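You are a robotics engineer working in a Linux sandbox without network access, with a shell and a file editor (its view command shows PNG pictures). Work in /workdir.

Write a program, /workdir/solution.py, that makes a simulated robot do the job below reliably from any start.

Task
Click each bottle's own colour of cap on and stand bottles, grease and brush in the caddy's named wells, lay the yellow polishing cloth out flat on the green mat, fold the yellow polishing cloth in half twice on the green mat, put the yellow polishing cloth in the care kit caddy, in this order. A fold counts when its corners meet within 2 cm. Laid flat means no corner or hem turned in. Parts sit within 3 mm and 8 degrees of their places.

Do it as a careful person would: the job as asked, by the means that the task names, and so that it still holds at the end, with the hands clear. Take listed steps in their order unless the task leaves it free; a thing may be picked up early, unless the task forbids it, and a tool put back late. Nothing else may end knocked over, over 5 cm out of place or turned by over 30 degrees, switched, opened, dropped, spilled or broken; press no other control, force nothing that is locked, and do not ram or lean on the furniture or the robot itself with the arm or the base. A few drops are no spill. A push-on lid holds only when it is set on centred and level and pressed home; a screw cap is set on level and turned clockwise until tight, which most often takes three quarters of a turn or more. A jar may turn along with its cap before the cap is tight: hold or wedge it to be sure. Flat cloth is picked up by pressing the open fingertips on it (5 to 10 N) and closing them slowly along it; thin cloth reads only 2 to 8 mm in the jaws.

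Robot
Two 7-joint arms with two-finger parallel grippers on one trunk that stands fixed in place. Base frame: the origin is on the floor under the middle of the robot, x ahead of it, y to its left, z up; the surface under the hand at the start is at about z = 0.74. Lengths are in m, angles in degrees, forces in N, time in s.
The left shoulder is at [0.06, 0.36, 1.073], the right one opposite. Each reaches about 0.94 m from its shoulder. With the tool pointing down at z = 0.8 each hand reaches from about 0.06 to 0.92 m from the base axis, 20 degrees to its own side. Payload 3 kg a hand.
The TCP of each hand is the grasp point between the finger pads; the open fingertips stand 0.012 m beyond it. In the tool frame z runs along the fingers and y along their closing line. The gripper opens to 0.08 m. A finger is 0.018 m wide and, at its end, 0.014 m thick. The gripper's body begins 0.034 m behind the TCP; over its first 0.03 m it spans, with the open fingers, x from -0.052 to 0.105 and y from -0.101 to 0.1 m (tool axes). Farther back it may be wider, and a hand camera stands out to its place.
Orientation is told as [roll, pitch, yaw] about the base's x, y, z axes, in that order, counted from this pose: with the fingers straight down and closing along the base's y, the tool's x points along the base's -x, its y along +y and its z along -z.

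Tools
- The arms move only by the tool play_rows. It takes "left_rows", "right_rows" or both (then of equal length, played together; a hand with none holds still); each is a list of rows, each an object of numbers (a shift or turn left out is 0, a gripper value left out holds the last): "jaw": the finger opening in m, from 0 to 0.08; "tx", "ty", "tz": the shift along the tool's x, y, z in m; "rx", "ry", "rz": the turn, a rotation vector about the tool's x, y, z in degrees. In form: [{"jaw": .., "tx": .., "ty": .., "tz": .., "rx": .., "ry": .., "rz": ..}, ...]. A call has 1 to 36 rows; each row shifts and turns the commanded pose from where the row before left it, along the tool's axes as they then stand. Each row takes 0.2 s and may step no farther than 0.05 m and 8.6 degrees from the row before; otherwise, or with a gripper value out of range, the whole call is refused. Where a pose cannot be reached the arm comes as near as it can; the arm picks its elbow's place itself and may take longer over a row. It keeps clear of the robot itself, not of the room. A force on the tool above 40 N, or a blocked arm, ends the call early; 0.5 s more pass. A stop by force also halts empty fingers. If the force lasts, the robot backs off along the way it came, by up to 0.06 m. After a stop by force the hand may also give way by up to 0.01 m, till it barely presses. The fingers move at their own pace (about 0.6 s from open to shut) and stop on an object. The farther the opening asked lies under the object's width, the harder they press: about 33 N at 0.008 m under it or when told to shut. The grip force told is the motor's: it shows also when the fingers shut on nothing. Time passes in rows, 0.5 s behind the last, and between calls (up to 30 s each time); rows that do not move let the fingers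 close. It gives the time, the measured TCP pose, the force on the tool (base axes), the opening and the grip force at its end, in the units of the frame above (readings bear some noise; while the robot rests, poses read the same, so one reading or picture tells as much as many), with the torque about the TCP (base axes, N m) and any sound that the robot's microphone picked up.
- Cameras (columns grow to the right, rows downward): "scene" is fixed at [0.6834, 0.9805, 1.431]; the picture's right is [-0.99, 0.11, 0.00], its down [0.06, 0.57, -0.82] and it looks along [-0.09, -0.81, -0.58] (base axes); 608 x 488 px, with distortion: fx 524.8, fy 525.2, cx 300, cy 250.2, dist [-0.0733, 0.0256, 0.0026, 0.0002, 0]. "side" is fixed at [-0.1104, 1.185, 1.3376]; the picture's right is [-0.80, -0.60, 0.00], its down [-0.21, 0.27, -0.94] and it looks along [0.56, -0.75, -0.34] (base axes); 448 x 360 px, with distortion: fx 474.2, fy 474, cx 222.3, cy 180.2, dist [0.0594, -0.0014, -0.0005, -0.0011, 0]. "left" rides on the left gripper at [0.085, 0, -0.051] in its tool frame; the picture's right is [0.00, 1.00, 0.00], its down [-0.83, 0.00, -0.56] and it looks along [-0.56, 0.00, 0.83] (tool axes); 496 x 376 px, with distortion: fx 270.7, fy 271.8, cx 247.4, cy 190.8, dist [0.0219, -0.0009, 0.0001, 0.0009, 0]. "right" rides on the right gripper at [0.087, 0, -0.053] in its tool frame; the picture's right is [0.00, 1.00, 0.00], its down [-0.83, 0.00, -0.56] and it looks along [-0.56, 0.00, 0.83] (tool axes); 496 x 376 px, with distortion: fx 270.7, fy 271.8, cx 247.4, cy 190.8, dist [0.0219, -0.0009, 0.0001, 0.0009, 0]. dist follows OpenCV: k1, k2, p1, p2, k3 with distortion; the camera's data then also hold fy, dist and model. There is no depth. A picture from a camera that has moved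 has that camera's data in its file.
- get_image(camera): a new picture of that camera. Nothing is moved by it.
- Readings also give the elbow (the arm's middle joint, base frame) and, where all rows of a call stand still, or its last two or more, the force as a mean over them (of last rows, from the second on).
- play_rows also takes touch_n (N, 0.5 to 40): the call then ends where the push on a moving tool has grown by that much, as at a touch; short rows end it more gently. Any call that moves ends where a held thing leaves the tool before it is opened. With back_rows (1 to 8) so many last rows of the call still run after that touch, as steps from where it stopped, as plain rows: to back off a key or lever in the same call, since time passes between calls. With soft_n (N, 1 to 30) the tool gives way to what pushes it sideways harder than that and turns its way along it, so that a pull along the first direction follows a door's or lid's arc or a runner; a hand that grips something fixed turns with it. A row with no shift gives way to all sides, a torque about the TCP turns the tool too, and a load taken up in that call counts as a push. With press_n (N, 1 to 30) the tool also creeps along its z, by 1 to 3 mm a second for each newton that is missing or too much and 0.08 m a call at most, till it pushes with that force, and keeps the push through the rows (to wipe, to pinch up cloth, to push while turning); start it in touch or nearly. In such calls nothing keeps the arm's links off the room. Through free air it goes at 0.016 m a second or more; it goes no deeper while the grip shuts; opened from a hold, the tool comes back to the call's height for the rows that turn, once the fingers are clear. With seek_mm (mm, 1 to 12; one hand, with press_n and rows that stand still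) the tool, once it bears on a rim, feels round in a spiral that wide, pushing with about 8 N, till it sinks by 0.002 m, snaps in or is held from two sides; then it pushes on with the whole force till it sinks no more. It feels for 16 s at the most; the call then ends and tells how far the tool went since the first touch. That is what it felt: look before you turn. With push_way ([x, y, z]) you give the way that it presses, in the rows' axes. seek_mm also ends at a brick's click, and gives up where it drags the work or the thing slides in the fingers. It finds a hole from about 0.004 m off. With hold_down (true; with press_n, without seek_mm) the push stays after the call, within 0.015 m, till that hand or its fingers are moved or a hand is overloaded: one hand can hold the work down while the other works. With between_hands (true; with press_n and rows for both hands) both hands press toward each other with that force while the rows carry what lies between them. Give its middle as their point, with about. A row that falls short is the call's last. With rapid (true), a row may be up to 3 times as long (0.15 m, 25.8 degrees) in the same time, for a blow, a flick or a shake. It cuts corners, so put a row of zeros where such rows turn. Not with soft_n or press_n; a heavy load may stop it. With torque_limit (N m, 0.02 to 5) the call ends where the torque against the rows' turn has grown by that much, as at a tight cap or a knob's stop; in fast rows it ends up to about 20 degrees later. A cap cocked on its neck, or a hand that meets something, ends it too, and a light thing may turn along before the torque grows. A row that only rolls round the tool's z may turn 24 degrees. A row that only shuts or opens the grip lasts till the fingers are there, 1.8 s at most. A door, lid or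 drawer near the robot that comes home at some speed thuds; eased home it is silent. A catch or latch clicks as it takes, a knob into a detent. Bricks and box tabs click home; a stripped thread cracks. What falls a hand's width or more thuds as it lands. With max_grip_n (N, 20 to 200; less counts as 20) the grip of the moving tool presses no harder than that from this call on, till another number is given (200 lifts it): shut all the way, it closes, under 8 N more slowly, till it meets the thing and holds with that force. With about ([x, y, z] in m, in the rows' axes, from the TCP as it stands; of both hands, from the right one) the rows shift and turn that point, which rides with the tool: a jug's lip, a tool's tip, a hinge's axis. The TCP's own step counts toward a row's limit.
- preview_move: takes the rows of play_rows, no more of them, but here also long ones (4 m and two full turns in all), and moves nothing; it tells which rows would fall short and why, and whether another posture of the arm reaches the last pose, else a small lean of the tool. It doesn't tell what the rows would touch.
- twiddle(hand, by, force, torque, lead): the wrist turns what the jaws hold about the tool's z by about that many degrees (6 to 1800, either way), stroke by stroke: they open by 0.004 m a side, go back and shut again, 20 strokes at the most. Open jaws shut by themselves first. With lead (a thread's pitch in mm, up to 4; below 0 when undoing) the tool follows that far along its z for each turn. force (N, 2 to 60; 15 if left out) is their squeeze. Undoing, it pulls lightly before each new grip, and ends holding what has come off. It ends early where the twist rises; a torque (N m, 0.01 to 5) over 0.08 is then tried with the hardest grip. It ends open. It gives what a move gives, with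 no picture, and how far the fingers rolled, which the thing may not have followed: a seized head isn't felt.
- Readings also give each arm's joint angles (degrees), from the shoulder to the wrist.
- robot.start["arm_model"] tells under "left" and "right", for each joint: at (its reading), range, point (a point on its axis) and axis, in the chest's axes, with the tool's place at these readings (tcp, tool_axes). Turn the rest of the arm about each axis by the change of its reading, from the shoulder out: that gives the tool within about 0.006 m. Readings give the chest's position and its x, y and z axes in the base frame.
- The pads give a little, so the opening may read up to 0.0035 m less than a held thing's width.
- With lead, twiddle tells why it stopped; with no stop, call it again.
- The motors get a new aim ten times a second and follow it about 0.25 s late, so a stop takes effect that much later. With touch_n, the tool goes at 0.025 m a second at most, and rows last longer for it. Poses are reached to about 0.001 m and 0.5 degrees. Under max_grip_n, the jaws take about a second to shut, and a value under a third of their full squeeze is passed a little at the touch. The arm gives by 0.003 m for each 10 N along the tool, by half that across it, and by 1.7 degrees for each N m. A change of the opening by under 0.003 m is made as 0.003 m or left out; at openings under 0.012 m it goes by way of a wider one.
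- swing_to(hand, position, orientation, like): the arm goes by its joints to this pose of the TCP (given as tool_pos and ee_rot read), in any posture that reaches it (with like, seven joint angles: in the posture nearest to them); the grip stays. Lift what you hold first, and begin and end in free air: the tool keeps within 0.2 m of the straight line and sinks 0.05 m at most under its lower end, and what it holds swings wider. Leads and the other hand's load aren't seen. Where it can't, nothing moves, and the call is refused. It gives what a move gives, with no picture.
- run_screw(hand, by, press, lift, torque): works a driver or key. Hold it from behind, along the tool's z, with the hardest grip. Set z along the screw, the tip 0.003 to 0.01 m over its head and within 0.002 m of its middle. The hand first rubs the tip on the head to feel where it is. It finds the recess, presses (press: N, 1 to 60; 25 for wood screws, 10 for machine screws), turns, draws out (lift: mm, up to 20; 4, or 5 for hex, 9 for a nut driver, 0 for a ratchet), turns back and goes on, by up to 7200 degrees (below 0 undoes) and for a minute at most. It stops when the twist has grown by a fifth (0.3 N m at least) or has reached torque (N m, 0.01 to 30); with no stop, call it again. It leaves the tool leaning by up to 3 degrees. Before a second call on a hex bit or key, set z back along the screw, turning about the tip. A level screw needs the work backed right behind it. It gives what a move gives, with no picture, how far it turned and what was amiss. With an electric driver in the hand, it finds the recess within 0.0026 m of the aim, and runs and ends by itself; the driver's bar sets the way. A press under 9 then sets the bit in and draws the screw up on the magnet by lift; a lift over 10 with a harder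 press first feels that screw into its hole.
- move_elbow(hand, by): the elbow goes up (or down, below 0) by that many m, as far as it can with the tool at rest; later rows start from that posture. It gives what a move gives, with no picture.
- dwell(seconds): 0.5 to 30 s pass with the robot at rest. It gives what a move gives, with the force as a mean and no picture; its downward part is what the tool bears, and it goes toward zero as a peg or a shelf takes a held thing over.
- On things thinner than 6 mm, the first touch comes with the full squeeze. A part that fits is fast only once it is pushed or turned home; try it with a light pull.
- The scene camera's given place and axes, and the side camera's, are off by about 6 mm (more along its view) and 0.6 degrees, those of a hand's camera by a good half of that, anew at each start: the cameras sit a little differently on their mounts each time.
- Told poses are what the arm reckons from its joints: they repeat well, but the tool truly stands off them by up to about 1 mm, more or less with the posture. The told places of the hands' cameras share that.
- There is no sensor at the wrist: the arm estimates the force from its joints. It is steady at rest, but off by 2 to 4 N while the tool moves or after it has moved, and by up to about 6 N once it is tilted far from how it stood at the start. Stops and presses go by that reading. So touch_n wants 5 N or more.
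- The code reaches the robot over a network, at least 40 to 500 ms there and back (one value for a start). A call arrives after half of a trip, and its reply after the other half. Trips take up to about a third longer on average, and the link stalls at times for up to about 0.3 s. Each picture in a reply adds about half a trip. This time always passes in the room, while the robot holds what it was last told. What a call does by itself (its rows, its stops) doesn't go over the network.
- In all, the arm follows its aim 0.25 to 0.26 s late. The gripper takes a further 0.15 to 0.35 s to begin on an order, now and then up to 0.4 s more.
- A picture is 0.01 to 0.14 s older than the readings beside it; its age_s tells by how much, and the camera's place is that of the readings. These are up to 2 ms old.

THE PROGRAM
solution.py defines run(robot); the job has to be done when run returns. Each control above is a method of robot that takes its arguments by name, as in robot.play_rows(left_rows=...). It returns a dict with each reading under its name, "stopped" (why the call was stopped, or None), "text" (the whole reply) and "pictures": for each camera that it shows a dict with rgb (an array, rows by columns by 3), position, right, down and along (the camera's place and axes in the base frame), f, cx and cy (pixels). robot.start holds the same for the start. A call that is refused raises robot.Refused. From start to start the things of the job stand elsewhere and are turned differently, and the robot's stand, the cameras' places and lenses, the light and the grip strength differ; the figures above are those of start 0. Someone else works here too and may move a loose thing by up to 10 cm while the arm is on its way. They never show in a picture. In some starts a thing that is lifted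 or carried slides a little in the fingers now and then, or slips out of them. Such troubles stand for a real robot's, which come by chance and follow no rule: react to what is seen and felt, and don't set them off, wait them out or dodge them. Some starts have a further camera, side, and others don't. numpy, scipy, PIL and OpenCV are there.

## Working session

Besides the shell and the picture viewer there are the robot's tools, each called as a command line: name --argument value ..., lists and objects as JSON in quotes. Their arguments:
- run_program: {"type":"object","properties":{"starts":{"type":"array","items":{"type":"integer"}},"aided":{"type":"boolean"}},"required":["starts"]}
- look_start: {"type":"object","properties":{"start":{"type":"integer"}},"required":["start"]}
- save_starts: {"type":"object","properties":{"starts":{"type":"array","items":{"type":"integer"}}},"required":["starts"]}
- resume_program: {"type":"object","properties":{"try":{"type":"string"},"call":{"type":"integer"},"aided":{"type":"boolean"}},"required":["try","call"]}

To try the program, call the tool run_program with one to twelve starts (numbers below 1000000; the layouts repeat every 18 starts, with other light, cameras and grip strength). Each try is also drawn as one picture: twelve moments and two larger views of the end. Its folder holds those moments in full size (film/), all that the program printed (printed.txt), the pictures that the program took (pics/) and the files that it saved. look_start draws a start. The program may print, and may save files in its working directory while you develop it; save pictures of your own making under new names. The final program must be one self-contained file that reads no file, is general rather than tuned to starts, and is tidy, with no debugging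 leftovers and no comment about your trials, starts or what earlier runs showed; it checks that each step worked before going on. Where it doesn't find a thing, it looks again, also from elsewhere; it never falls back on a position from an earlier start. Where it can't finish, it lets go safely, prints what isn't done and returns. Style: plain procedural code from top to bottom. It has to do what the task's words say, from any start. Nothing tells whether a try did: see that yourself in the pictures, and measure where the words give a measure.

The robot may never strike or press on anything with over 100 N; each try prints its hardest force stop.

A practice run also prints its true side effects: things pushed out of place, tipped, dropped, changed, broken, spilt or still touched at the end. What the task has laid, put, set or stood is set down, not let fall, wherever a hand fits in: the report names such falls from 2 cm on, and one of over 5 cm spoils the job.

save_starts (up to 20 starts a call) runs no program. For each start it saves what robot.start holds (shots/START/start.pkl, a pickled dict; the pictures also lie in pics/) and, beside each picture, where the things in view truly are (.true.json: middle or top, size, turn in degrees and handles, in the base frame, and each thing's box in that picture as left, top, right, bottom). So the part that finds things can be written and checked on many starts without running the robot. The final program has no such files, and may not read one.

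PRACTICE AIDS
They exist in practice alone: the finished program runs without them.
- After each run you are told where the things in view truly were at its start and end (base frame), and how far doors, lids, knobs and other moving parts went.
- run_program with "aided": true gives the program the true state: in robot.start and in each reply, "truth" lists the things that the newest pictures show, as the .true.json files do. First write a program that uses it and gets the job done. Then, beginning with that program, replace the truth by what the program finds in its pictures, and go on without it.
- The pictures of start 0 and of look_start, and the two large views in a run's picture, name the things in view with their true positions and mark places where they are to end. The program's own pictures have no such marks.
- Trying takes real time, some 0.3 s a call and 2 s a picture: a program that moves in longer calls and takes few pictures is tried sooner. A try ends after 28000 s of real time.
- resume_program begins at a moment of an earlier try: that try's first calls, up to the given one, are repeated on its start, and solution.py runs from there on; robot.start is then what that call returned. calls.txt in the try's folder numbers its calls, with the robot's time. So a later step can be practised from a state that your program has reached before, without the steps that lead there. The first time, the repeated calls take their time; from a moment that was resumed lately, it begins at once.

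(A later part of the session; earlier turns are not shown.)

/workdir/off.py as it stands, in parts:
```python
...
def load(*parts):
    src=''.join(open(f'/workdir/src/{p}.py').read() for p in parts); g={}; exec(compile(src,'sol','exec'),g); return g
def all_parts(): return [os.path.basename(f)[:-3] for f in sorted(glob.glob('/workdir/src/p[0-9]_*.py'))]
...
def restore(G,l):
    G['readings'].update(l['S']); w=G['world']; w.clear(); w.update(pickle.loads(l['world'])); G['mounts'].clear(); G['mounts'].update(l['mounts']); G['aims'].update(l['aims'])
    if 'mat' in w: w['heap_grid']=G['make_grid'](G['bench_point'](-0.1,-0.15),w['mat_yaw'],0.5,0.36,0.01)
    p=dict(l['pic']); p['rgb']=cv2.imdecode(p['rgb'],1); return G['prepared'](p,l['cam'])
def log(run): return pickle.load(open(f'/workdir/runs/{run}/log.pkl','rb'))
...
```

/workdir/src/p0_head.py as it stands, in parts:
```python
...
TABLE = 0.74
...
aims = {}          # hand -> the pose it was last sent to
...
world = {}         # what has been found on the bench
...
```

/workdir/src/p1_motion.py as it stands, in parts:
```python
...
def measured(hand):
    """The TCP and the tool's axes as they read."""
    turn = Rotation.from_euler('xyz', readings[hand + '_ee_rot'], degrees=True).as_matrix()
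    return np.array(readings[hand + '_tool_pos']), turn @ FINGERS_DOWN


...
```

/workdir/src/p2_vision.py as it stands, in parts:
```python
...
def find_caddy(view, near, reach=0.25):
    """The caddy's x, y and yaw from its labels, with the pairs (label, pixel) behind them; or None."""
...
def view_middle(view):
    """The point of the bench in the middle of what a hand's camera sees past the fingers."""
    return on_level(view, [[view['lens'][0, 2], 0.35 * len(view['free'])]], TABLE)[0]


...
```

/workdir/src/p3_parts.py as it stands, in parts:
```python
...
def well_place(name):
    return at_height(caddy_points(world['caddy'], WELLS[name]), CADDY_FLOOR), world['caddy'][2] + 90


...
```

```bash
cd /workdir && cat > t47.py <<'E'
from off import *
import sys
G=load(*all_parts()); globals().update(G)
L=log(sys.argv[1]); C=pickle.load(open(f'runs/{sys.argv[1]}/calls.pkl','rb'))
for k in map(int,sys.argv[2:]):
    v=restore(G,L[k]); T=L[k]['truth']; h=L[k]['cam']
    t=[t for t in T if t['name']=='care kit caddy' and 'centre' in t]
    f=find_caddy(v,view_middle(v),min(v['at'][2]-TABLE,0.33))
    print(k,h,'tcp',measured(h)[0].round(4),'yaw %.0f'%aims[h][3],'caddy world',world['caddy'].round(4),'found',f and f[0].round(4),'true',t and (t[0]['centre'],t[0]['yaw']),[(t['name'],t['centre']) for t in T if t['name'] in('wash bottle','grease tub')],'well',well_place('wash')[0].round(4))
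for c in C:
    if 190<c['S']['t']<221: print(round(c['S']['t'],1),c['by'][-3:],c['a'],np.round(c['S']['right_tool_pos'],4),np.round(c['S']['right_force'],1),c['S']['right_width'])
E
python3 t47.py 069_start21 24 25 26 27 28 29; python3 t41.py 069_start21:27,29 2 1 2>&1 | tail -1; cat t41.py | head -20
```

```text
24 right tcp [0.4599 0.0064 0.8996] yaw 45 caddy world [ 0.4083  0.0884 45.3864] found [ 0.4081  0.0885 45.6539] true ([0.408, 0.09, 0.751], -135.0) [('wash bottle', [0.452, 0.25, 0.789]), ('grease tub', [0.461, 0.007, 0.763])] well [0.4932 0.0395 0.744 ]
25 right tcp [0.4508 0.251  0.88  ] yaw 55 caddy world [ 0.4081  0.0885 45.6539] found None true ([0.408, 0.09, 0.751], -135.0) [('wash bottle', [0.452, 0.25, 0.789]), ('grease tub', [0.461, 0.007, 0.763])] well [0.4932 0.04   0.744 ]
26 right tcp [0.4938 0.0405 0.9613] yaw 45 caddy world [ 0.4081  0.0885 45.6539] found [ 0.4083  0.088  45.5954] true ([0.408, 0.09, 0.751], -135.0) [('wash bottle', [0.494, 0.04, 0.912]), ('grease tub', [0.461, 0.007, 0.763])] well [0.4932 0.04   0.744 ]
27 right tcp [0.4932 0.04   0.8803] yaw 45 caddy world [ 0.4083  0.088  45.6283] found [ 4.407000e-01  1.208000e-01 -3.146547e+02] true ([0.408, 0.09, 0.751], -135.0) [('wash bottle', [0.494, 0.04, 0.831]), ('grease tub', [0.461, 0.007, 0.763])] well [0.4934 0.0395 0.744 ]
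28 right tcp [0.5249 0.0706 0.9597] yaw 45 caddy world [ 4.407000e-01  1.208000e-01 -3.146547e+02] found [ 0.4083  0.0877 45.63  ] true ([0.408, 0.09, 0.751], -135.0) [('wash bottle', [0.526, 0.071, 0.911]), ('grease tub', [0.461, 0.007, 0.763])] well [0.5255 0.0719 0.744 ]
29 right tcp [0.4945 0.0398 0.96  ] yaw 45 caddy world [ 0.4083  0.0877 45.63  ] found [ 0.4079  0.0879 45.647 ] true ([0.408, 0.09, 0.751], -135.0) [('wash bottle', [0.496, 0.04, 0.911]), ('grease tub', [0.461, 0.007, 0.763])] well [0.4934 0.0392 0.744 ]
191.2 ['g', 'pick', 'set_jaws'] {'right_rows': 2, 'max_grip_n': 40} [0.4514 0.2496 0.8385] [ 0.5 -0.3  1. ] 0.0182
192.3 ['pick', 'move', 'move_hands'] {'right_rows': 2} [0.4516 0.2497 0.8687] [-0.1  0.5 -1.5] 0.0182
194.7 ['travel', 'move', 'move_hands'] {'right_rows': 9} [0.4938 0.0405 0.9613] [-0.4  1.1 -1.1] 0.0182
196.9 ['come_over', 'move', 'move_hands'] {'right_rows': 5} [0.4932 0.04   0.8803] [-0.7  0.9 -1.3] 0.0182
198.4 ['come_over', 'move', 'move_hands'] {'right_rows': 3} [0.5252 0.0723 0.8687] [-0.3  0.7 -1.3] 0.0182
200.5 ['into_well', 'move', 'move_hands'] {'right_rows': 9, 'touch_n': 5} [0.5262 0.0712 0.8604] [ 1.   0.6 -0.2] 0.0182
217.7 ['<genexpr>', 'g', 'into_well'] {'right_rows': 3, 'press_n': 7, 'seek_mm': 4} [0.5263 0.0715 0.86  ] [-0.1 -2.1  5.6] 0.0182
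218.8 ['into_well', 'move', 'move_hands'] {'right_rows': 6, 'touch_n': 6} [0.5259 0.0719 0.8599] [ 0.8 -0.2  0.8] 0.0182
220.1 ['travel', 'move', 'move_hands'] {'right_rows': 3} [0.5249 0.0706 0.9597] [ 0.3  0.8 -0.4] 0.0182
# hand pictures of a run: t41.py RUN a b cols scale
from off import *
import sys
G=load(*all_parts()); globals().update(G)
ims=[];tags=[]
for spec in sys.argv[1].split('+'):
    run,ks=spec.split(':'); run=[r for r in os.listdir('runs') if r.startswith(run)][-1]; L=log(run)
    for k in map(int,ks.split(',')):
        v=restore(G,L[k]); ims.append(v['rgb']); tags.append('%s %d %s'%(run[:3],k%len(L),L[k]['cam']))
sheet(ims,int(sys.argv[2]),tags=tags,scale=float(sys.argv[3]))
```

```bash
cd /workdir && sed -n '/^def find_words/,/^def on_bench/p' src/p2_vision.py; sed -n '/^def prepared/,/^def project/p' src/p2_vision.py; python3 t41.py 069_start21:27+069_start19:-1,-2 3 1
```

```text
def find_words(view, middle, reach):
    """White words on a dark ground near a point: for each its pixel, its place and its length."""
    grid = make_grid(middle, 0, reach, reach, 0.0006)
    light, free, grey = from_above(view, grid, CADDY_TOP, 'light', 'free', 'grey')
    ground = cv2.morphologyEx(cv2.GaussianBlur(light, (0, 0), 1.0), cv2.MORPH_OPEN, disc(12))
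    shine = np.clip(np.exp(light - ground) - 1.2, 0, None) * (grey > 0.3)
    letters = (shine > np.maximum(0.3, 0.3 * cv2.dilate(shine, disc(8)))).astype(np.uint8)
    inside = cv2.erode((free > 0.5).astype(np.uint8), disc(4))
    words = []
    for cells in blobs(cv2.morphologyEx(letters, cv2.MORPH_CLOSE, disc(4)), 300):
        place, yaw, length, breadth = rectangle(grid_points(grid, cells))
        if 0.018 < length < 0.07 and 0.005 < breadth < 0.018 and inside[cells[:, 1], cells[:, 0]].all():
            place = grid_points(grid, cells.mean(axis=0))
            words.append({'pixel': project(view, at_height(place, CADDY_TOP)), 'yaw': yaw, 'length': length, 'breadth': breadth})
    return words


def caddy_points(caddy, local):
    """Points of the caddy (u along its row of wells, v toward its tray) in the base frame."""
    return caddy[:2] + np.asarray(local)[..., :2] @ np.array([heading(caddy[2]), heading(caddy[2] + 90)])


def find_caddy(view, near, reach=0.25):
    """The caddy's x, y and yaw from its labels, with the pairs (label, pixel) behind them; or None."""
    words = find_words(view, near, reach)
    pairs = [(k, word, on_level(view, word['pixel'], label[2])[0]) for word in words for k, label in enumerate(LABELS)
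             if abs(word['length'] - label[3]) < 0.003 and abs(word['breadth'] - label[4]) < 0.003]
    best = None
    for (k1, word1, at1), (k2, word2, at2) in itertools.combinations(pairs, 2):
        if k1 == k2 or abs(distance(at1, at2) - distance(LABELS[k1], LABELS[k2])) > 0.004:
            continue
        yaw = angle_of(at2 - at1) - angle_of(LABELS[k2] - LABELS[k1])
        caddy = np.array([*(at1 - caddy_points([0, 0, yaw], LABELS[k1])), yaw])
        agree = [(k, word, at) for k, word, at in pairs
                 if distance(at, caddy_points(caddy, LABELS[k])) < 0.005 and abs(wrap(word['yaw'] - yaw, 180)) < 12]
        score = len(agree) - 50 * sum(abs(word['length'] - LABELS[k, 3]) for k, word, _ in agree)
        if 'caddy' in world:
            score += 0.8 * (abs(wrap(yaw - world['caddy'][2])) < 40)
        if score > 2.4 and (best is None or score > best[0]):
            best = score, caddy, agree
    if best is None:
        return None
    _, caddy, agree = best
    labels, places = LABELS[[k for k, _, _ in agree]], np.array([at for _, _, at in agree])
    caddy = least_squares(lambda guess: 1000 * (caddy_points(guess, labels) - places).ravel(), caddy, loss='soft_l1').x
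    return caddy, [(k, word['pixel']) for k, word, _ in agree]


def fit_mount(sightings, caddy):
    """How a hand's camera sits on its mount, from several views of the labels; also the mean miss in mm."""
    def misses(unknown):
        found = [1000 * (on_level(mounted(view, unknown[:6]), [pixel for _, pixel in seen], LABELS[[k for k, _ in seen], 2])
                         - caddy_points(unknown[6:] * [0.001, 0.001, 1], LABELS[[k for k, _ in seen]])).ravel()
                 for view, seen in sightings]
        return np.concatenate(found + [0.3 * unknown[:6] / [3, 3, 3, 0.35, 0.35, 0.35]])
    fit = least_squares(misses, np.concatenate([np.zeros(6), caddy * [1000, 1000, 1]]), loss='soft_l1', f_scale=0.4)
    return fit.x[:6], np.abs(fit.fun[:-6]).mean()


# ---------------------------------------------------------------- finding the parts

def outline(name, section, yaw):
    """Points round a stretch of a part, given as pairs of height and radius, about the middle of its foot."""
    if name == 'brush':
        flat = np.array([[a, b] for a in np.linspace(-0.03, 0.03, 7) for b in (-0.01, 0.01)]) @ np.array([heading(yaw), heading(yaw + 90)])
        return np.array([[*point, z] for z, _ in section for point in flat])
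    return np.array([[*(radius * heading(angle)), z] for z, radius in section for angle in range(0, 360, 15)])


def stencil(view, grid, level, name, foot, yaw):
    """Weights that add up to 1 where the part's colour should show and to -1 on a band round the part."""
    canvas = np.zeros(grid.shape[:2], np.uint8)
    for coloured, section in sections(name):
        rays = foot + outline(name, section, yaw) - view['at']
        cells = grid_cells(grid, view['at'][:2] + rays[:, :2] * (level - view['at'][2]) / rays[:, 2:])
        cv2.fillConvexPoly(canvas, cv2.convexHull(np.round(cells * 16).astype(np.int32)), 2 if coloured else 1, shift=4)
    band = (cv2.dilate(canvas, disc(round(0.004 / distance(grid[0, 0], grid[0, 1])))) > 0) & (canvas == 0)
    return ((canvas == 2) / max((canvas == 2).sum(), 1) - band / max(band.sum(), 1)).astype(np.float32)


def sections(name):
    """A part's stretches from the foot up, each with whether it bears the part's colour."""
    part = PARTS[name]
    if world['capped'].get(name):
        return part['sections'] + [(True, [(part['seat'], CAP_RADIUS), (part['seat'] + CAP_HEIGHT, CAP_RADIUS)])]
    return part['sections']


def skin(name, foot, yaw):
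    """Points all over a part."""
    profile = np.array([level for _, section in sections(name) for level in section])
    heights = np.linspace(0, profile[-1, 0], 12)
    return foot + outline(name, np.column_stack([heights, np.interp(heights, *profile[np.argsort(profile[:, 0])].T)]), yaw)


def part_height(name):
    return sections(name)[-1][1][-1][0]


def fit_lid(view, foot, reach, cell):
    """Seeks the grease tub's pale round lid by its edge. Gives how well it fits (0 to 1), the foot and a yaw."""
    radius, level = grip_width('grease') / 2, foot[2] + part_height('grease')
    grid = make_grid(foot, 0, reach + radius + 0.004, reach + radius + 0.004, cell)
    cream, free, grey = from_above(view, grid, level, 'cream', 'free', 'grey')
    blur = max(0.8 * cell, (view['at'][2] - level) / view['lens'][0, 0])
    slopes = np.array(np.gradient(cv2.GaussianBlur(cream, (0, 0), blur / cell), cell))[::-1]
    slopes *= cv2.erode(free, disc(1 + round(2 * blur / cell))) / np.hypot(np.linalg.norm(slopes, axis=0), 0.02 / blur)
    offsets = make_grid(np.zeros(2), 0, radius + 0.004, radius + 0.004, cell).transpose(2, 0, 1)
    spans = np.linalg.norm(offsets, axis=0) + 1e-9
    ring, inside = np.exp(-0.5 * ((spans - radius) / blur) ** 2), spans < radius - 0.002
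    scores = sum(cv2.matchTemplate(slope.astype(np.float32), (-offset / spans * ring / ring.sum()).astype(np.float32), cv2.TM_CCORR)
                 for slope, offset in zip(slopes, offsets))
    scores *= ramp(cv2.matchTemplate(grey, (inside / inside.sum()).astype(np.float32), cv2.TM_CCORR), 0.4, 0.7)
    near_best = np.clip(scores - scores.max() + 0.03, 0, None)
    row, column = (np.average(index, weights=near_best) - size // 2 for index, size in zip(np.indices(scores.shape), scores.shape))
    return float(scores.max()), foot + [column * cell, row * cell, 0], 0.0


def fit_part(view, name, foot, yaw=0.0, reach=0.008, cell=0.0005):
    """Slides a part's stencil over a view. Gives how well it fits at best (0 to 1), the foot and the yaw."""
    if name == 'grease':
        return fit_lid(view, foot, reach, cell)
    level = foot[2] + 0.8 * part_height(name)
    slant = distance(foot, view['at']) / max(view['at'][2] - foot[2] - part_height(name), 0.03)
    half = 0.045 + part_height(name) * min(slant, 1.5)
    yaws = yaw + np.arange(-6.0, 6.1, 1.0) if name == 'brush' else [0.0]
    for _ in range(2):
        grid = make_grid(foot, 0, half + reach, half + reach, cell)
        colour, free = from_above(view, grid, level, PARTS[name]['colour'], 'free')
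        margin = round(reach / cell)
        inner = grid[margin:-margin, margin:-margin]
        scores = np.array([cv2.matchTemplate(colour * free, stencil(view, inner, level, name, foot, turn), cv2.TM_CCORR)
                           for turn in yaws])
        near_best = np.clip(scores - scores.max() + 0.01, 0, None)
        turn, row, column = (np.average(index, weights=near_best) for index in np.indices(scores.shape))
        foot, yaw = foot + [(column - margin) * cell, (row - margin) * cell, 0], float(np.interp(turn, range(len(yaws)), yaws))
        reach, yaws = 4 * cell, yaw + np.arange(-2.0, 2.1, 0.5) if name == 'brush' else [0.0]
    return float(scores.max()), foot, yaw


def view_middle(view):
    """The point of the bench in the middle of what a hand's camera sees past the fingers."""
    return on_level(view, [[view['lens'][0, 2], 0.35 * len(view['free'])]], TABLE)[0]


def find_part(view, name):
    """The best fit of a part in a view; None if it isn't there."""
    if name == 'grease':
        guesses = [fit_lid(view, at_height(view_middle(view), TABLE), 0.33, 0.002)[1:]]
    else:
        mask = cv2.morphologyEx((view[PARTS[name]['colour']] * view['free'] > 0.5).astype(np.uint8), cv2.MORPH_OPEN, disc(1))
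        level = TABLE + 0.8 * PARTS[name].get('seat', part_height(name))
        boxes = [rectangle(on_level(view, pixels, level)) for pixels in blobs(mask, 25)]
        guesses = [(middle, yaw) for middle, yaw, length, _ in boxes if length < 0.13]
    fits = [fit_part(view, name, at_height(middle, floor_at(middle)), yaw, 0.02, 0.001) for middle, yaw in guesses if on_bench(middle)]
    fits = [fit_part(view, name, at_height(foot, floor_at(foot)), yaw, 0.003) for score, foot, yaw in fits if score > 0.4]
    best = max(fits, key=lambda fit: fit[0], default=None)
    if best and name == 'grease':
        expected = name in world['parts'] and distance(best[1], world['parts'][name][0]) < 0.015
        return best if best[0] > (0.72 if expected else 0.82) else None
    return best if best and best[0] > 0.55 else None


def on_bench(point, beyond=0.05):
def prepared(picture, camera):
    """A picture with its camera's pose as arrays, its colour maps, and the pixels that no finger hides."""
    view = {'camera': camera, 'rgb': balanced(picture['rgb'].astype(np.float32)),
            'told': (np.array(picture['position']), np.array([picture[name] for name in ('right', 'down', 'along')])),
            'lens': np.array([[picture['f'], 0, picture['cx']], [0, picture.get('fy', picture['f']), picture['cy']], [0, 0, 1]]),
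            'dist': np.array(picture.get('dist', np.zeros(5)), float)}
    view = mounted(view, mounts.get(camera, np.zeros(6)))
    view.update(colour_maps(view['rgb']), free=np.ones(view['rgb'].shape[:2], np.float32))
    if camera in HANDS:
        pose = measured_pose(camera)
        for box in hand_boxes(width(camera))[len(HAND_BOXES):]:
            view = hiding(view, box_corners(pose, [box]))
    return view


def hiding(view, points, margin=4):
    """The view without the patch that some points span."""
    free, hull = view['free'].copy(), cv2.convexHull(project(view, points).astype(np.int32))
    cv2.polylines(cv2.fillConvexPoly(free, hull, 0.0), [hull], True, 0.0, 2 * margin)
    return {**view, 'free': free}


def mounted(view, mount):
    """The view with its camera shifted (mm) and turned (degrees) in its own axes."""
    point, axes = view['told']
    turn = Rotation.from_rotvec(mount[3:], degrees=True).as_matrix()
    return {**view, 'at': point + mount[:3] @ axes / 1000, 'axes': turn.T @ axes}


def look(camera):
    return prepared(call('get_image', camera=camera)['pictures'][camera], camera)


def ramp(value, low, high):
    return np.clip((value - low) / (high - low), 0, 1).astype(np.float32)


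def balanced(rgb):
    """The picture without the colour cast that its grey things show."""
    pixels = rgb[::4, ::4].reshape(-1, 3)
    top = pixels.max(axis=1)
    grey = (top > 50) & (top < 240) & (pixels.min(axis=1) > 0.68 * top) & (pixels @ [-0.5, 1, -0.5] < 0.07 * top)
    if grey.sum() < 200:
        return rgb
    cast = np.median(pixels[grey] / pixels[grey].mean(axis=1, keepdims=True), axis=0)
    glare = ramp(rgb.min(axis=2, keepdims=True), 225, 250)
    return rgb / (cast + glare * (cast.min() - cast))


def colour_maps(rgb):
    """For each colour of the job, how surely each pixel has it (0 to 1)."""
    r, g, b = cv2.GaussianBlur(rgb, (0, 0), 0.7).transpose(2, 0, 1)
    top, low = np.maximum(np.maximum(r, g), b) + 10, np.minimum(np.minimum(r, g), b)
    redness = (r - g) / np.maximum(r - b, 1)
    warm = ramp((r - b) / top, 0.25, 0.45)
    greenness = g - (r + b) / 2
    greenish = ramp(greenness / top, 0.07, 0.13) * ramp((g - np.maximum(r, b)) / top, 0.0, 0.06)
    of_mat = greenness[(greenish > 0.9) & (greenness < 0.22 * top)]
    glaring = ramp(greenness / (np.percentile(of_mat, 80) if len(of_mat) > 3000 else 20), 1.25, 1.55)
    return {'blue': ramp((b - np.maximum(r, 0.9 * g)) / np.minimum(top, 150), 0.14, 0.32), 'mat': greenish,
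            'green': greenish * np.maximum(ramp(greenness / top, 0.235, 0.3), glaring),
            'yellow': warm * ramp(redness, 0.46, 0.41) * ramp((g - b) / top, 0.22, 0.32),
            'wood': warm * ramp(redness, 0.36, 0.41) * ramp(redness, 0.64, 0.58),
            'orange': warm * ramp(redness, 0.58, 0.64),
            'grey': ramp((top - 10 - low) / top, 0.3, 0.2), 'light': np.log(low + 10),
            'cream': np.log(low + 10) + 1.5 * np.clip(np.log((r + 10) / (b + 10)), -0.1, 0.1)}


def project(view, points):
```

View /workdir/v/a.png

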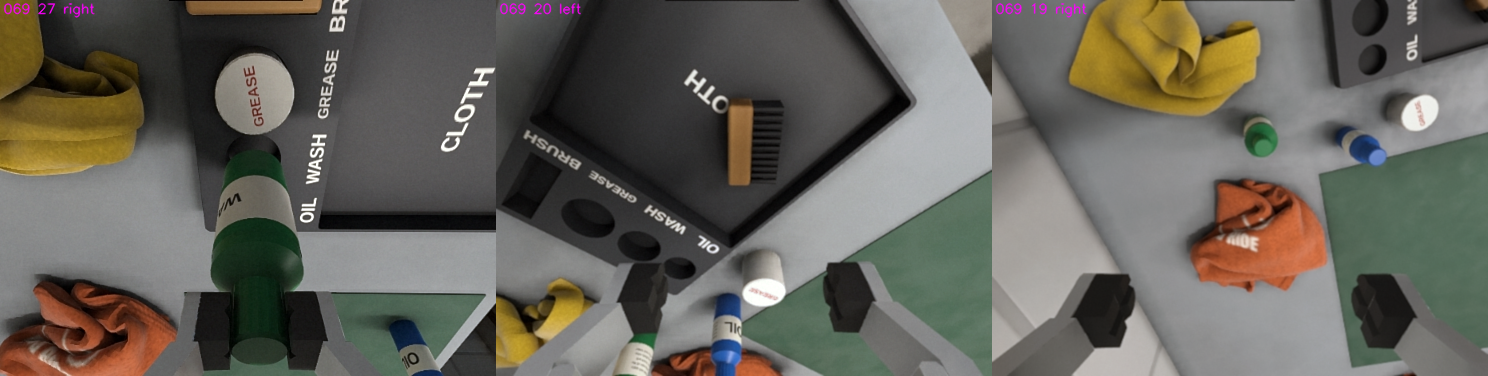

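```bash
cd /workdir && wc -l src/p*.py src/dev.py src/exp8.py && cat src/p0_head.py
```

```text
   92 src/p0_head.py
  324 src/p1_motion.py
  427 src/p2_vision.py
  331 src/p3_parts.py
  477 src/p4_cloth.py
   84 src/p5_run.py
  110 src/dev.py
   30 src/exp8.py
 1875 total
"""Packs a bicycle care kit: caps the bottles, fills the caddy, then spreads, folds and stows the cloth.

A pose is [x, y, z, yaw, lean_x, lean_y]: the TCP, the turn about the fingers, and the level
direction in which the fingers lean, with the lean in degrees as its length.
"""
import itertools

import cv2
import numpy as np
from scipy.optimize import least_squares
from scipy.spatial.transform import Rotation

HANDS = ('left', 'right')
OTHER = {'left': 'right', 'right': 'left'}
TABLE = 0.74
MAT_TOP = TABLE + 0.002
CLOTH_LEVEL = MAT_TOP + 0.003
TRAVEL_Z, CARRY_Z = TABLE + 0.16, TABLE + 0.22

# The robot: link lengths, and the hand as boxes (x, y and z limits in tool axes).
UPPER_ARM, FOREARM, WRIST_OFFSET, HAND_LENGTH = 0.3266, 0.3928, 0.088, 0.207
REACH = 0.703
TIP = 0.012
FINGERS_DOWN = np.diag([-1.0, 1.0, -1.0])
CAMERA_AT, SIGHT_LINE = np.array([0.086, 0.0, -0.052]), np.array([-0.42, 0.0, 0.907])
HAND_BOXES = np.array([[[-0.035, 0.035], [-0.102, 0.102], [-0.11, -0.034]],
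                       [[-0.053, 0.0], [-0.03, 0.03], [-0.11, -0.034]],
                       [[0.0, 0.106], [-0.025, 0.025], [-0.11, -0.036]],
                       [[-0.06, 0.06], [-0.06, 0.06], [-0.28, -0.11]]])

# The things of the job. A label is its u, v and z on the caddy, its length and its breadth.
MAT_SIZE = np.array([0.44, 0.325])
CADDY_SIZE, CADDY_TOP, CADDY_FLOOR = np.array([0.18, 0.268]), TABLE + 0.022, TABLE + 0.004
LABELS = np.array([[0.0697, -0.0529, CADDY_TOP, 0.0238, 0.0106], [0.0251, -0.0529, CADDY_TOP, 0.0374, 0.0093],
                   [-0.0217, -0.0527, CADDY_TOP, 0.0373, 0.0072], [-0.0665, -0.0526, CADDY_TOP, 0.0371, 0.0084],
                   [-0.0006, 0.0452, CADDY_FLOOR, 0.051, 0.011]])
WELLS = {'brush': (-0.0669, -0.0944), 'grease': (-0.0221, -0.0946), 'wash': (0.0248, -0.0948), 'oil': (0.0678, -0.095)}
TRAY = (0.0, 0.044)
BOTTLES = ('oil', 'wash')
CAP_RADIUS, CAP_HEIGHT = 0.0095, 0.02
CAP_SECTIONS = [(True, [(0.0, CAP_RADIUS), (CAP_HEIGHT, CAP_RADIUS)])]
PARTS = {
    'oil': {'colour': 'blue', 'seat': 0.072, 'sections': [
        (True, [(0.0, 0.0145), (0.027, 0.0145)]), (False, [(0.027, 0.0145), (0.052, 0.0145)]),
        (True, [(0.052, 0.0145), (0.064, 0.0145), (0.072, 0.007)]), (False, [(0.072, 0.006), (0.078, 0.006), (0.088, 0.002)])]},
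    'wash': {'colour': 'green', 'seat': 0.082, 'sections': [
        (True, [(0.0, 0.0175), (0.028, 0.0175)]), (False, [(0.028, 0.0175), (0.061, 0.0175)]),
        (True, [(0.061, 0.0175), (0.074, 0.0175), (0.082, 0.007)]), (False, [(0.082, 0.006), (0.088, 0.006), (0.098, 0.002)])]},
    'oil cap': {'colour': 'blue', 'sections': CAP_SECTIONS},
    'wash cap': {'colour': 'green', 'sections': CAP_SECTIONS},
    'brush': {'colour': 'wood', 'sections': [(False, [(0.0, 0.01), (0.02, 0.01)]), (True, [(0.02, 0.01), (0.036, 0.01)])]},
    'grease': {'colour': 'light', 'sections': [(False, [(0.0, 0.02), (0.038, 0.02)]), (True, [(0.038, 0.02)])]}}

# Places to look at on the bench (u, v), and from how far.
LOOKOUTS = ((-0.3, 0.04, 0.38), (-0.29, -0.26, 0.38), (-0.08, -0.05, 0.38), (-0.45, -0.3, 0.3), (-0.45, 0.02, 0.3),
            (-0.27, -0.15, 0.26), (-0.27, 0.08, 0.26), (-0.27, -0.36, 0.26), (0.05, 0.0, 0.38))
CLOTH_LOOKOUTS = ((-0.42, -0.3), (-0.08, 0.0), (-0.3, 0.0), (0.1, 0.0), (-0.2, -0.3))

# The length of the cloth's side.
SIDE = 0.27
# How the cloth is pinched: at a corner, at the middle of a hem, at the middle of its first fold, and by its second fold. For each the
# opening, how far in from the cloth's edge and then along the closing line, the push, and the least that it reads in the jaws.
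PINCHES = {'corner': {'jaw': 0.038, 'inset': 0.0105, 'depth': 0.019, 'press': 8, 'least': 0.001},
           'hem': {'jaw': 0.044, 'inset': 0.012, 'depth': 0.0, 'press': 8, 'least': 0.001},
           'centre': {'jaw': 0.044, 'inset': 0.014, 'depth': 0.0, 'press': 8, 'least': 0.001},
           'spine': {'jaw': 0.06, 'inset': 0.028, 'depth': 0.0, 'press': 10, 'least': 0.002}}
# The ways on which the hands lay the cloth: how far past the place that it is to lie on, how high, and how far the fingers lean.
# Two hands lay it whole or halved, from in front of the bench or else from over it. One hand lays it by a corner or by its centre.
TWO_HAND_PATHS = {
    'whole': (np.array([(-0.22, 0.29, 0), (-0.22, 0.12, 0), (-0.16, 0.05, 0), (0.07, 0.035, 0), (0.1, 0.02, 0)]),
              np.array([(-0.2, 0.3, 0), (-0.2, 0.265, 0), (-0.12, 0.24, 0), (-0.04, 0.19, 0), (0.04, 0.11, 0), (0.09, 0.04, 0), (0.11, 0.02, 0)])),
    'halved': (np.array([(-0.21, 0.17, 0), (-0.21, 0.06, 0), (-0.17, 0.035, 0), (0.02, 0.02, 0)]),
               np.array([(-0.15, 0.165, 30), (-0.1, 0.125, 30), (-0.03, 0.1, 30), (0.05, 0.04, 20), (0.06, 0.022, 5)]))}
TWO_HAND_PATHS['roughly'] = (TWO_HAND_PATHS['whole'][0] + np.outer([0, 0, 0, 1, 1], [0.035, 0, 0]), TWO_HAND_PATHS['whole'][1])
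KITE_PATH = np.array([(-0.22, 0.42), (-0.23, 0.3), (-0.23, 0.12), (-0.16, 0.05), (0.14, 0.028)])
CENTRE_PATH = ((-0.225, 0.21, 35), (-0.225, 0.07, 35), (-0.17, 0.04, 35), (0.04, 0.03, 25))
STOW_PATH = ((-0.2, 0.04), (-0.12, 0.046), (-0.06, 0.046), (0.005, 0.04), (0.025, 0.027))
SKIM, CURLED, TOWARD = MAT_TOP + 0.0055, 0.0075, 180
CROWD = 0.01
JAMMED = 0.007

TRIES, CLOTH_STEPS = 5, 30

robot = None
readings = {}      # the newest value of every reading
aims = {}          # hand -> the pose it was last sent to
mounts = {}        # hand -> correction of its camera's place and turn
world = {}         # what has been found on the bench


class Trouble(Exception):
    """A step did not go as planned; the caller looks again and retries."""
```

```bash
cd /workdir && cat src/p1_motion.py
```

```text
# ---------------------------------------------------------------- geometry

def heading(angle):
    return np.array([np.cos(np.radians(angle)), np.sin(np.radians(angle))])


def angle_of(vector):
    return np.degrees(np.arctan2(vector[1], vector[0]))


def wrap(angle, period=360.0):
    return (angle + period / 2) % period - period / 2


def unit(vector):
    return vector / max(np.linalg.norm(vector), 1e-9)


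def distance(a, b):
    """Level distance between two points."""
    return float(np.hypot(a[0] - b[0], a[1] - b[1]))


def at_height(point, z):
    return np.array([point[0], point[1], z])


def make_pose(point, yaw, lean=(0.0, 0.0)):
    return np.array([*point, yaw, *lean], float)


def tilted(point, yaw, tilt):
    """A pose that leans about the fingers' closing line; a tilt above 0 points them away from the camera."""
    return make_pose(point, yaw, tilt * heading(yaw))


def shifted(pose, dx=0.0, dy=0.0, dz=0.0):
    return pose + [dx, dy, dz, 0, 0, 0]


def tool_axes(pose):
    lean, turn = (cv2.Rodrigues(np.radians(vector))[0] for vector in ([pose[5], -pose[4], 0.0], [0.0, 0.0, pose[3]]))
    return lean @ turn @ FINGERS_DOWN


def measured(hand):
    """The TCP and the tool's axes as they read."""
    turn = Rotation.from_euler('xyz', readings[hand + '_ee_rot'], degrees=True).as_matrix()
    return np.array(readings[hand + '_tool_pos']), turn @ FINGERS_DOWN


def measured_pose(hand):
    """The pose as it reads, with the yaw unwrapped the way the wrist is wound."""
    point, axes = measured(hand)
    lean = unit(axes[:2, 2]) * np.degrees(np.arccos(np.clip(-axes[2, 2], -1, 1)))
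    yaw = angle_of(-(tool_axes(make_pose(point, 0, lean)) @ FINGERS_DOWN).T @ axes[:, 0])
    joints = readings[hand + '_joint angles']
    wound = (joints[6] - joints[0] - joints[2]) * (1 if hand == 'left' else -1)
    return make_pose(point, wound + wrap(yaw - wound), lean)


def bench_point(u, v, z=TABLE):
    """Bench axes start at the mat's middle: u runs away from the caddy, v away from the wall."""
    return at_height(world['mat'] + u * heading(world['mat_yaw']) + v * heading(world['mat_yaw'] + 90), z)


def bench_coords(points):
    axes = np.array([heading(world['mat_yaw']), heading(world['mat_yaw'] + 90)])
    return (np.asarray(points)[..., :2] - world['mat']) @ axes.T


# ---------------------------------------------------------------- what an arm can do

def shoulder(hand):
    return np.array(readings['chest position']) + world['shoulders'][hand]


def bearing(hand, point):
    return angle_of(point[:2] - shoulder(hand)[:2])


def wrist_of(hand, point, axes):
    flange = point - HAND_LENGTH * axes[:, 2]
    arm = unit(flange - shoulder(hand))
    return flange - WRIST_OFFSET * unit(arm - (arm @ axes[:, 2]) * axes[:, 2])


def stretch(hand, pose):
    return np.linalg.norm(wrist_of(hand, pose[:3], tool_axes(pose)) - shoulder(hand))


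def can_reach(hand, pose):
    twist = (pose[3] - bearing(hand, pose)) * (1 if hand == 'left' else -1)
    return 0.22 < stretch(hand, pose) <= REACH + 1e-3 and -200 <= twist <= 105


def reaching(hand, point, yaw, lean=(0.0, 0.0)):
    """A pose at a point that leans farther outward, if the reach demands it."""
    for extra in range(47):
        pose = make_pose(point, yaw, lean + extra * heading(bearing(hand, point)))
        if stretch(hand, pose) <= REACH:
            break
    return pose


def in_reach(hand, point):
    return stretch(hand, make_pose(point, 0, 45 * heading(bearing(hand, point)))) <= REACH


def yaw_choices(hand, point, yaw, period=180):
    """The yaws, a period apart, that the wrist can take at a point."""
    side = 1 if hand == 'left' else -1
    first = bearing(hand, point) + wrap(yaw - bearing(hand, point))
    return [y for y in first + np.arange(-360, 361, period) if -200 <= (y - bearing(hand, point)) * side <= 105]


def hand_boxes(jaw):
    finger = [[[-0.009, 0.009], [jaw / 2, jaw / 2 + 0.014], [-0.01, TIP]],
              [[-0.011, 0.011], [jaw / 2, jaw / 2 + 0.027], [-0.034, -0.01]]]
    twin = [[x, [-y[1], -y[0]], z] for x, y, z in finger]
    return np.concatenate([HAND_BOXES, finger, twin])


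def box_corners(pose, boxes):
    corners = np.array([corner for box in boxes for corner in itertools.product(*box)])
    return pose[:3] + corners @ tool_axes(pose).T


def gap_to_points(pose, boxes, points):
    if not len(points):
        return 1.0
    local = ((points - pose[:3]) @ tool_axes(pose))[:, None, :]
    outside = np.maximum(np.maximum(boxes[:, :, 0] - local, local - boxes[:, :, 1]), 0)
    return float(np.linalg.norm(outside, axis=2).min())


def room_gap(pose, jaw=0.08, points=()):
    """The hand's least distance from the wall, the bench top (its fingers aside) and the points."""
    body = box_corners(pose, HAND_BOXES)
    return min(body[:, 2].min() - MAT_TOP, bench_coords(body)[:, 1].min() - world['wall'] - 0.01,
               gap_to_points(pose, hand_boxes(jaw), points))


def wrist_clears(hand, pose, points):
    """Whether the wrist, which sinks as the hand leans, stays above the points."""
    offsets = points - wrist_of(hand, pose[:3], tool_axes(pose))
    return not ((np.hypot(offsets[:, 0], offsets[:, 1]) < 0.15) & (offsets[:, 2] > -0.066)).any()


def poses_at(hand, point, yaws, jaw, points, tilts=(0,), under=()):
    """The ways to have the TCP at a point, come from above, each as its cost and its pose."""
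    tall, points = points[points[:, 2] > TABLE + 0.07], points[np.linalg.norm(points[:, :2] - point[:2], axis=1) < 0.17]
    options = []
    for tilt, wanted in itertools.product(tilts, yaws):
        for yaw in yaw_choices(hand, point, wanted, 360):
            pose = tilted(point + [0, 0, 1e-4 * abs(tilt)], yaw, tilt)
            if can_reach(hand, pose) and can_reach(hand, shifted(pose, dz=0.12)) and gap_to_points(pose, HAND_BOXES, under) > 0.002:
                gap = room_gap(pose, jaw, points)
                if gap > 0.003 and wrist_clears(hand, pose, tall) and unhindered(hand, pose) and unhindered(hand, shifted(pose, dz=0.12)):
                    cost = (abs(yaw - bearing(hand, point)) + 0.3 * abs(yaw - aims[hand][3])) / 120 + abs(tilt) / 10
                    options.append((cost + 150 * max(0.02 - gap, 0), pose))
    return options


def cheapest(options):
    """Of some tuples that begin with a cost, the one that costs least; None if there is none."""
    return min((option for option in options if option and np.isfinite(option[0])), key=lambda option: option[0], default=None)


def arm_spheres(hand, pose):
    """The arm, elbow up, with the room that the robot keeps round it, as spheres: rows of x, y, z and radius."""
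    axes, start = tool_axes(pose), shoulder(hand)
    wrist = wrist_of(hand, pose[:3], axes)
    span = min(np.linalg.norm(wrist - start), UPPER_ARM + FOREARM - 1e-3)
    along = unit(wrist - start)
    ahead = (span ** 2 + UPPER_ARM ** 2 - FOREARM ** 2) / (2 * span)
    elbow = start + along * ahead + unit([0, 0, 1] - along * along[2]) * np.sqrt(max(UPPER_ARM ** 2 - ahead ** 2, 0))
    spheres = [[*p, 0.085] for p in np.linspace(start, elbow, 4)] + [[*p, 0.085] for p in np.linspace(elbow, wrist, 7)]
    for x, y, z, radius in ((0, 0, -0.26, 0.075), (0, 0, -0.2, 0.075), (0, 0, -0.135, 0.06), (0, -0.07, -0.07, 0.042),
                            (0, 0, -0.07, 0.052), (0, 0.07, -0.07, 0.042), (0.088, 0, -0.06, 0.028), (0, 0, -0.01, 0.03)):
        spheres.append([*(pose[:3] + axes @ [x, y, z]), radius])
    return np.array(spheres)


def arms_gap(poses):
    a, b = (arm_spheres(hand, poses[hand]) for hand in HANDS)
    return float((np.linalg.norm(a[:, None, :3] - b[:, :3], axis=2) - a[:, 3:] - b[:, 3]).min())


# ---------------------------------------------------------------- moving

def call(control, **arguments):
    try:
        reply = getattr(robot, control)(**arguments)
    except robot.Refused as refusal:
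        raise Trouble(f'{control} was refused: {refusal}')
    readings.update({name: value for name, value in reply.items() if name != 'pictures'})
    return reply


def rows_through(hand, poses):
    point, axes = measured(hand)
    rows = []
    for pose in poses:
        next_axes = tool_axes(pose)
        step = [*(axes.T @ (pose[:3] - point)), *Rotation.from_matrix(axes.T @ next_axes).as_rotvec(degrees=True)]
        rows.append(dict(zip(('tx', 'ty', 'tz', 'rx', 'ry', 'rz'), map(float, step))))
        point, axes = pose[:3], next_axes
    return rows


def miss(hand, pose):
    """How far the hand stands from a pose, a degree counting as 2 mm."""
    point, axes = measured(hand)
    turn = Rotation.from_matrix(axes.T @ tool_axes(pose)).magnitude()
    return np.linalg.norm(point - pose[:3]) + 0.002 * np.degrees(turn)


def move_hands(paths, step=0.04, turn=7.0, jaw=None, rest=0, **options):
    """Moves one or both hands through their waypoints. Tells whether a touch that was asked for ended it."""
    now = {hand: aims[hand] if miss(hand, aims[hand]) < 0.003 else measured_pose(hand) for hand in paths}
    poses = {hand: [] for hand in paths}
    for waypoints in zip(*paths.values()):
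        legs = [goal - now[hand] for hand, goal in zip(paths, waypoints)]
        count = max(max(np.linalg.norm(leg[:3]) / step, (abs(leg[3]) + np.linalg.norm(leg[4:])) / turn) for leg in legs)
        count = max(1, int(np.ceil(count - 1e-6)))
        for hand, goal in zip(paths, waypoints):
            poses[hand] += list(np.linspace(now[hand], goal, count + 1)[1:])
            now[hand] = goal
    for hand in paths:
        poses[hand] += [now[hand]] * rest
    while any(poses.values()):
        rows = {hand + '_rows': rows_through(hand, poses[hand][:36]) for hand in paths}
        for hand in paths:
            if jaw is not None:
                rows[hand + '_rows'][0]['jaw'] = float(jaw)
            aims[hand], poses[hand] = poses[hand][:36][-1], poses[hand][36:]
        stopped = call('play_rows', **rows, **options)['stopped']
        if not stopped and astray(paths) and 'out of reach' not in readings['text']:
            stopped = call('play_rows', **{hand + '_rows': rows_through(hand, [aims[hand]]) for hand in paths})['stopped']
        if stopped or astray(paths):
            aims.update({hand: measured_pose(hand) for hand in paths})
            if stopped and 'as much as was asked' in stopped:
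                return True
            raise Trouble(stopped or 'an arm fell short')
    return False


def astray(hands):
    return any(miss(hand, aims[hand]) > 0.012 for hand in hands)


def move(hand, *waypoints, **options):
    return move_hands({hand: waypoints}, **options)


def set_jaws(hands, jaw, **options):
    """Opens or shuts the fingers where the hands stand."""
    stopped = call('play_rows', **{hand + '_rows': [{'jaw': float(jaw)}, {}] for hand in hands}, **options)['stopped']
    if stopped and jaw == 0:
        aims.update({hand: measured_pose(hand) for hand in hands})
        raise Trouble(stopped)


def width(hand):
    return readings[hand + '_width']


def lifted(hand, pose, z):
    """The same pose, no lower than z, leaning more if the reach demands it."""
    return reaching(hand, at_height(pose, max(pose[2], z)), pose[3], pose[4:])


def path_gap(hand, waypoints):
    """How near a hand's arm comes to the other one on its way through some poses."""
    path = np.concatenate([np.linspace(a, b, 6)[1:] for a, b in zip([aims[hand]] + waypoints, waypoints)])
    return min(arms_gap({hand: pose, OTHER[hand]: aims[OTHER[hand]]}) for pose in path)


def unhindered(hand, pose):
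    """Whether a pose is clear of the other arm, if that one holds the cloth and so can't make way."""
    return OTHER[hand] not in world['pinched'] or arms_gap({hand: pose, OTHER[hand]: aims[OTHER[hand]]}) > 0.012


def make_way(hand, waypoints):
    if OTHER[hand] not in world['pinched'] and path_gap(hand, waypoints) < 0.05:
        park(OTHER[hand], [aims[hand]] + waypoints)


def travel(hand, goal, z=TRAVEL_Z, **options):
    """Up, across above everything on the bench and round the other arm, and down to the goal."""
    raise_elbow(hand)
    legs = [lifted(hand, aims[hand], z), lifted(hand, goal, z), goal]
    if distance(aims[hand], goal) < 0.02 and abs(aims[hand][3] - goal[3]) < 10:
        legs = [goal]
    make_way(hand, legs)
    if len(legs) > 1 and path_gap(hand, legs) < 0.02:
        middle = (legs[0] + legs[1]) / 2
        bends = [shifted(middle, *(aside * unit((middle - aims[OTHER[hand]])[:2]))) for aside in (0.0, 0.06, 0.12, 0.2, 0.3)]
        routes = [[legs[0], lifted(hand, bend, z), *legs[1:]] for bend in bends if in_reach(hand, bend[:3])]
        legs = max(routes or [legs], key=lambda route: min(path_gap(hand, route), 0.03))
    starts = [aims[hand]] + legs
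    move(hand, *([leg for leg, start in zip(legs, starts) if np.abs(leg - start).max() > 1e-4] or [goal]), **options)


def park(hand, others):
    """Takes a hand back near its shoulder, clear of the wall and of the poses that the other hand is to take."""
    options = []
    for angle, span in itertools.product(range(-75, 76, 15), (0.3, 0.38)):
        pose = make_pose(at_height(shoulder(hand)[:2] + span * heading(angle), TABLE + 0.36), angle)
        gap = min(arms_gap({hand: pose, OTHER[hand]: other}) for other in others)
        options.append((min(gap, 0.16) - 5 * max(0.07 - room_gap(pose), 0) - 0.03 * distance(pose, aims[hand]) - 2e-4 * abs(angle), pose))
    goal = max(options, key=lambda option: option[0])[1]
    if miss(hand, goal) > 0.02:
        move(hand, lifted(hand, aims[hand], TRAVEL_Z + 0.05), goal)
        raise_elbow(hand)


def raise_elbow(hand):
    """Undoes the sideways drift of the elbow that turns of the wrist bring about."""
    if abs(readings[hand + '_joint angles'][2]) > 45 and aims[hand][2] > TRAVEL_Z - 0.05:
        call('move_elbow', hand=hand, by=0.3)
```

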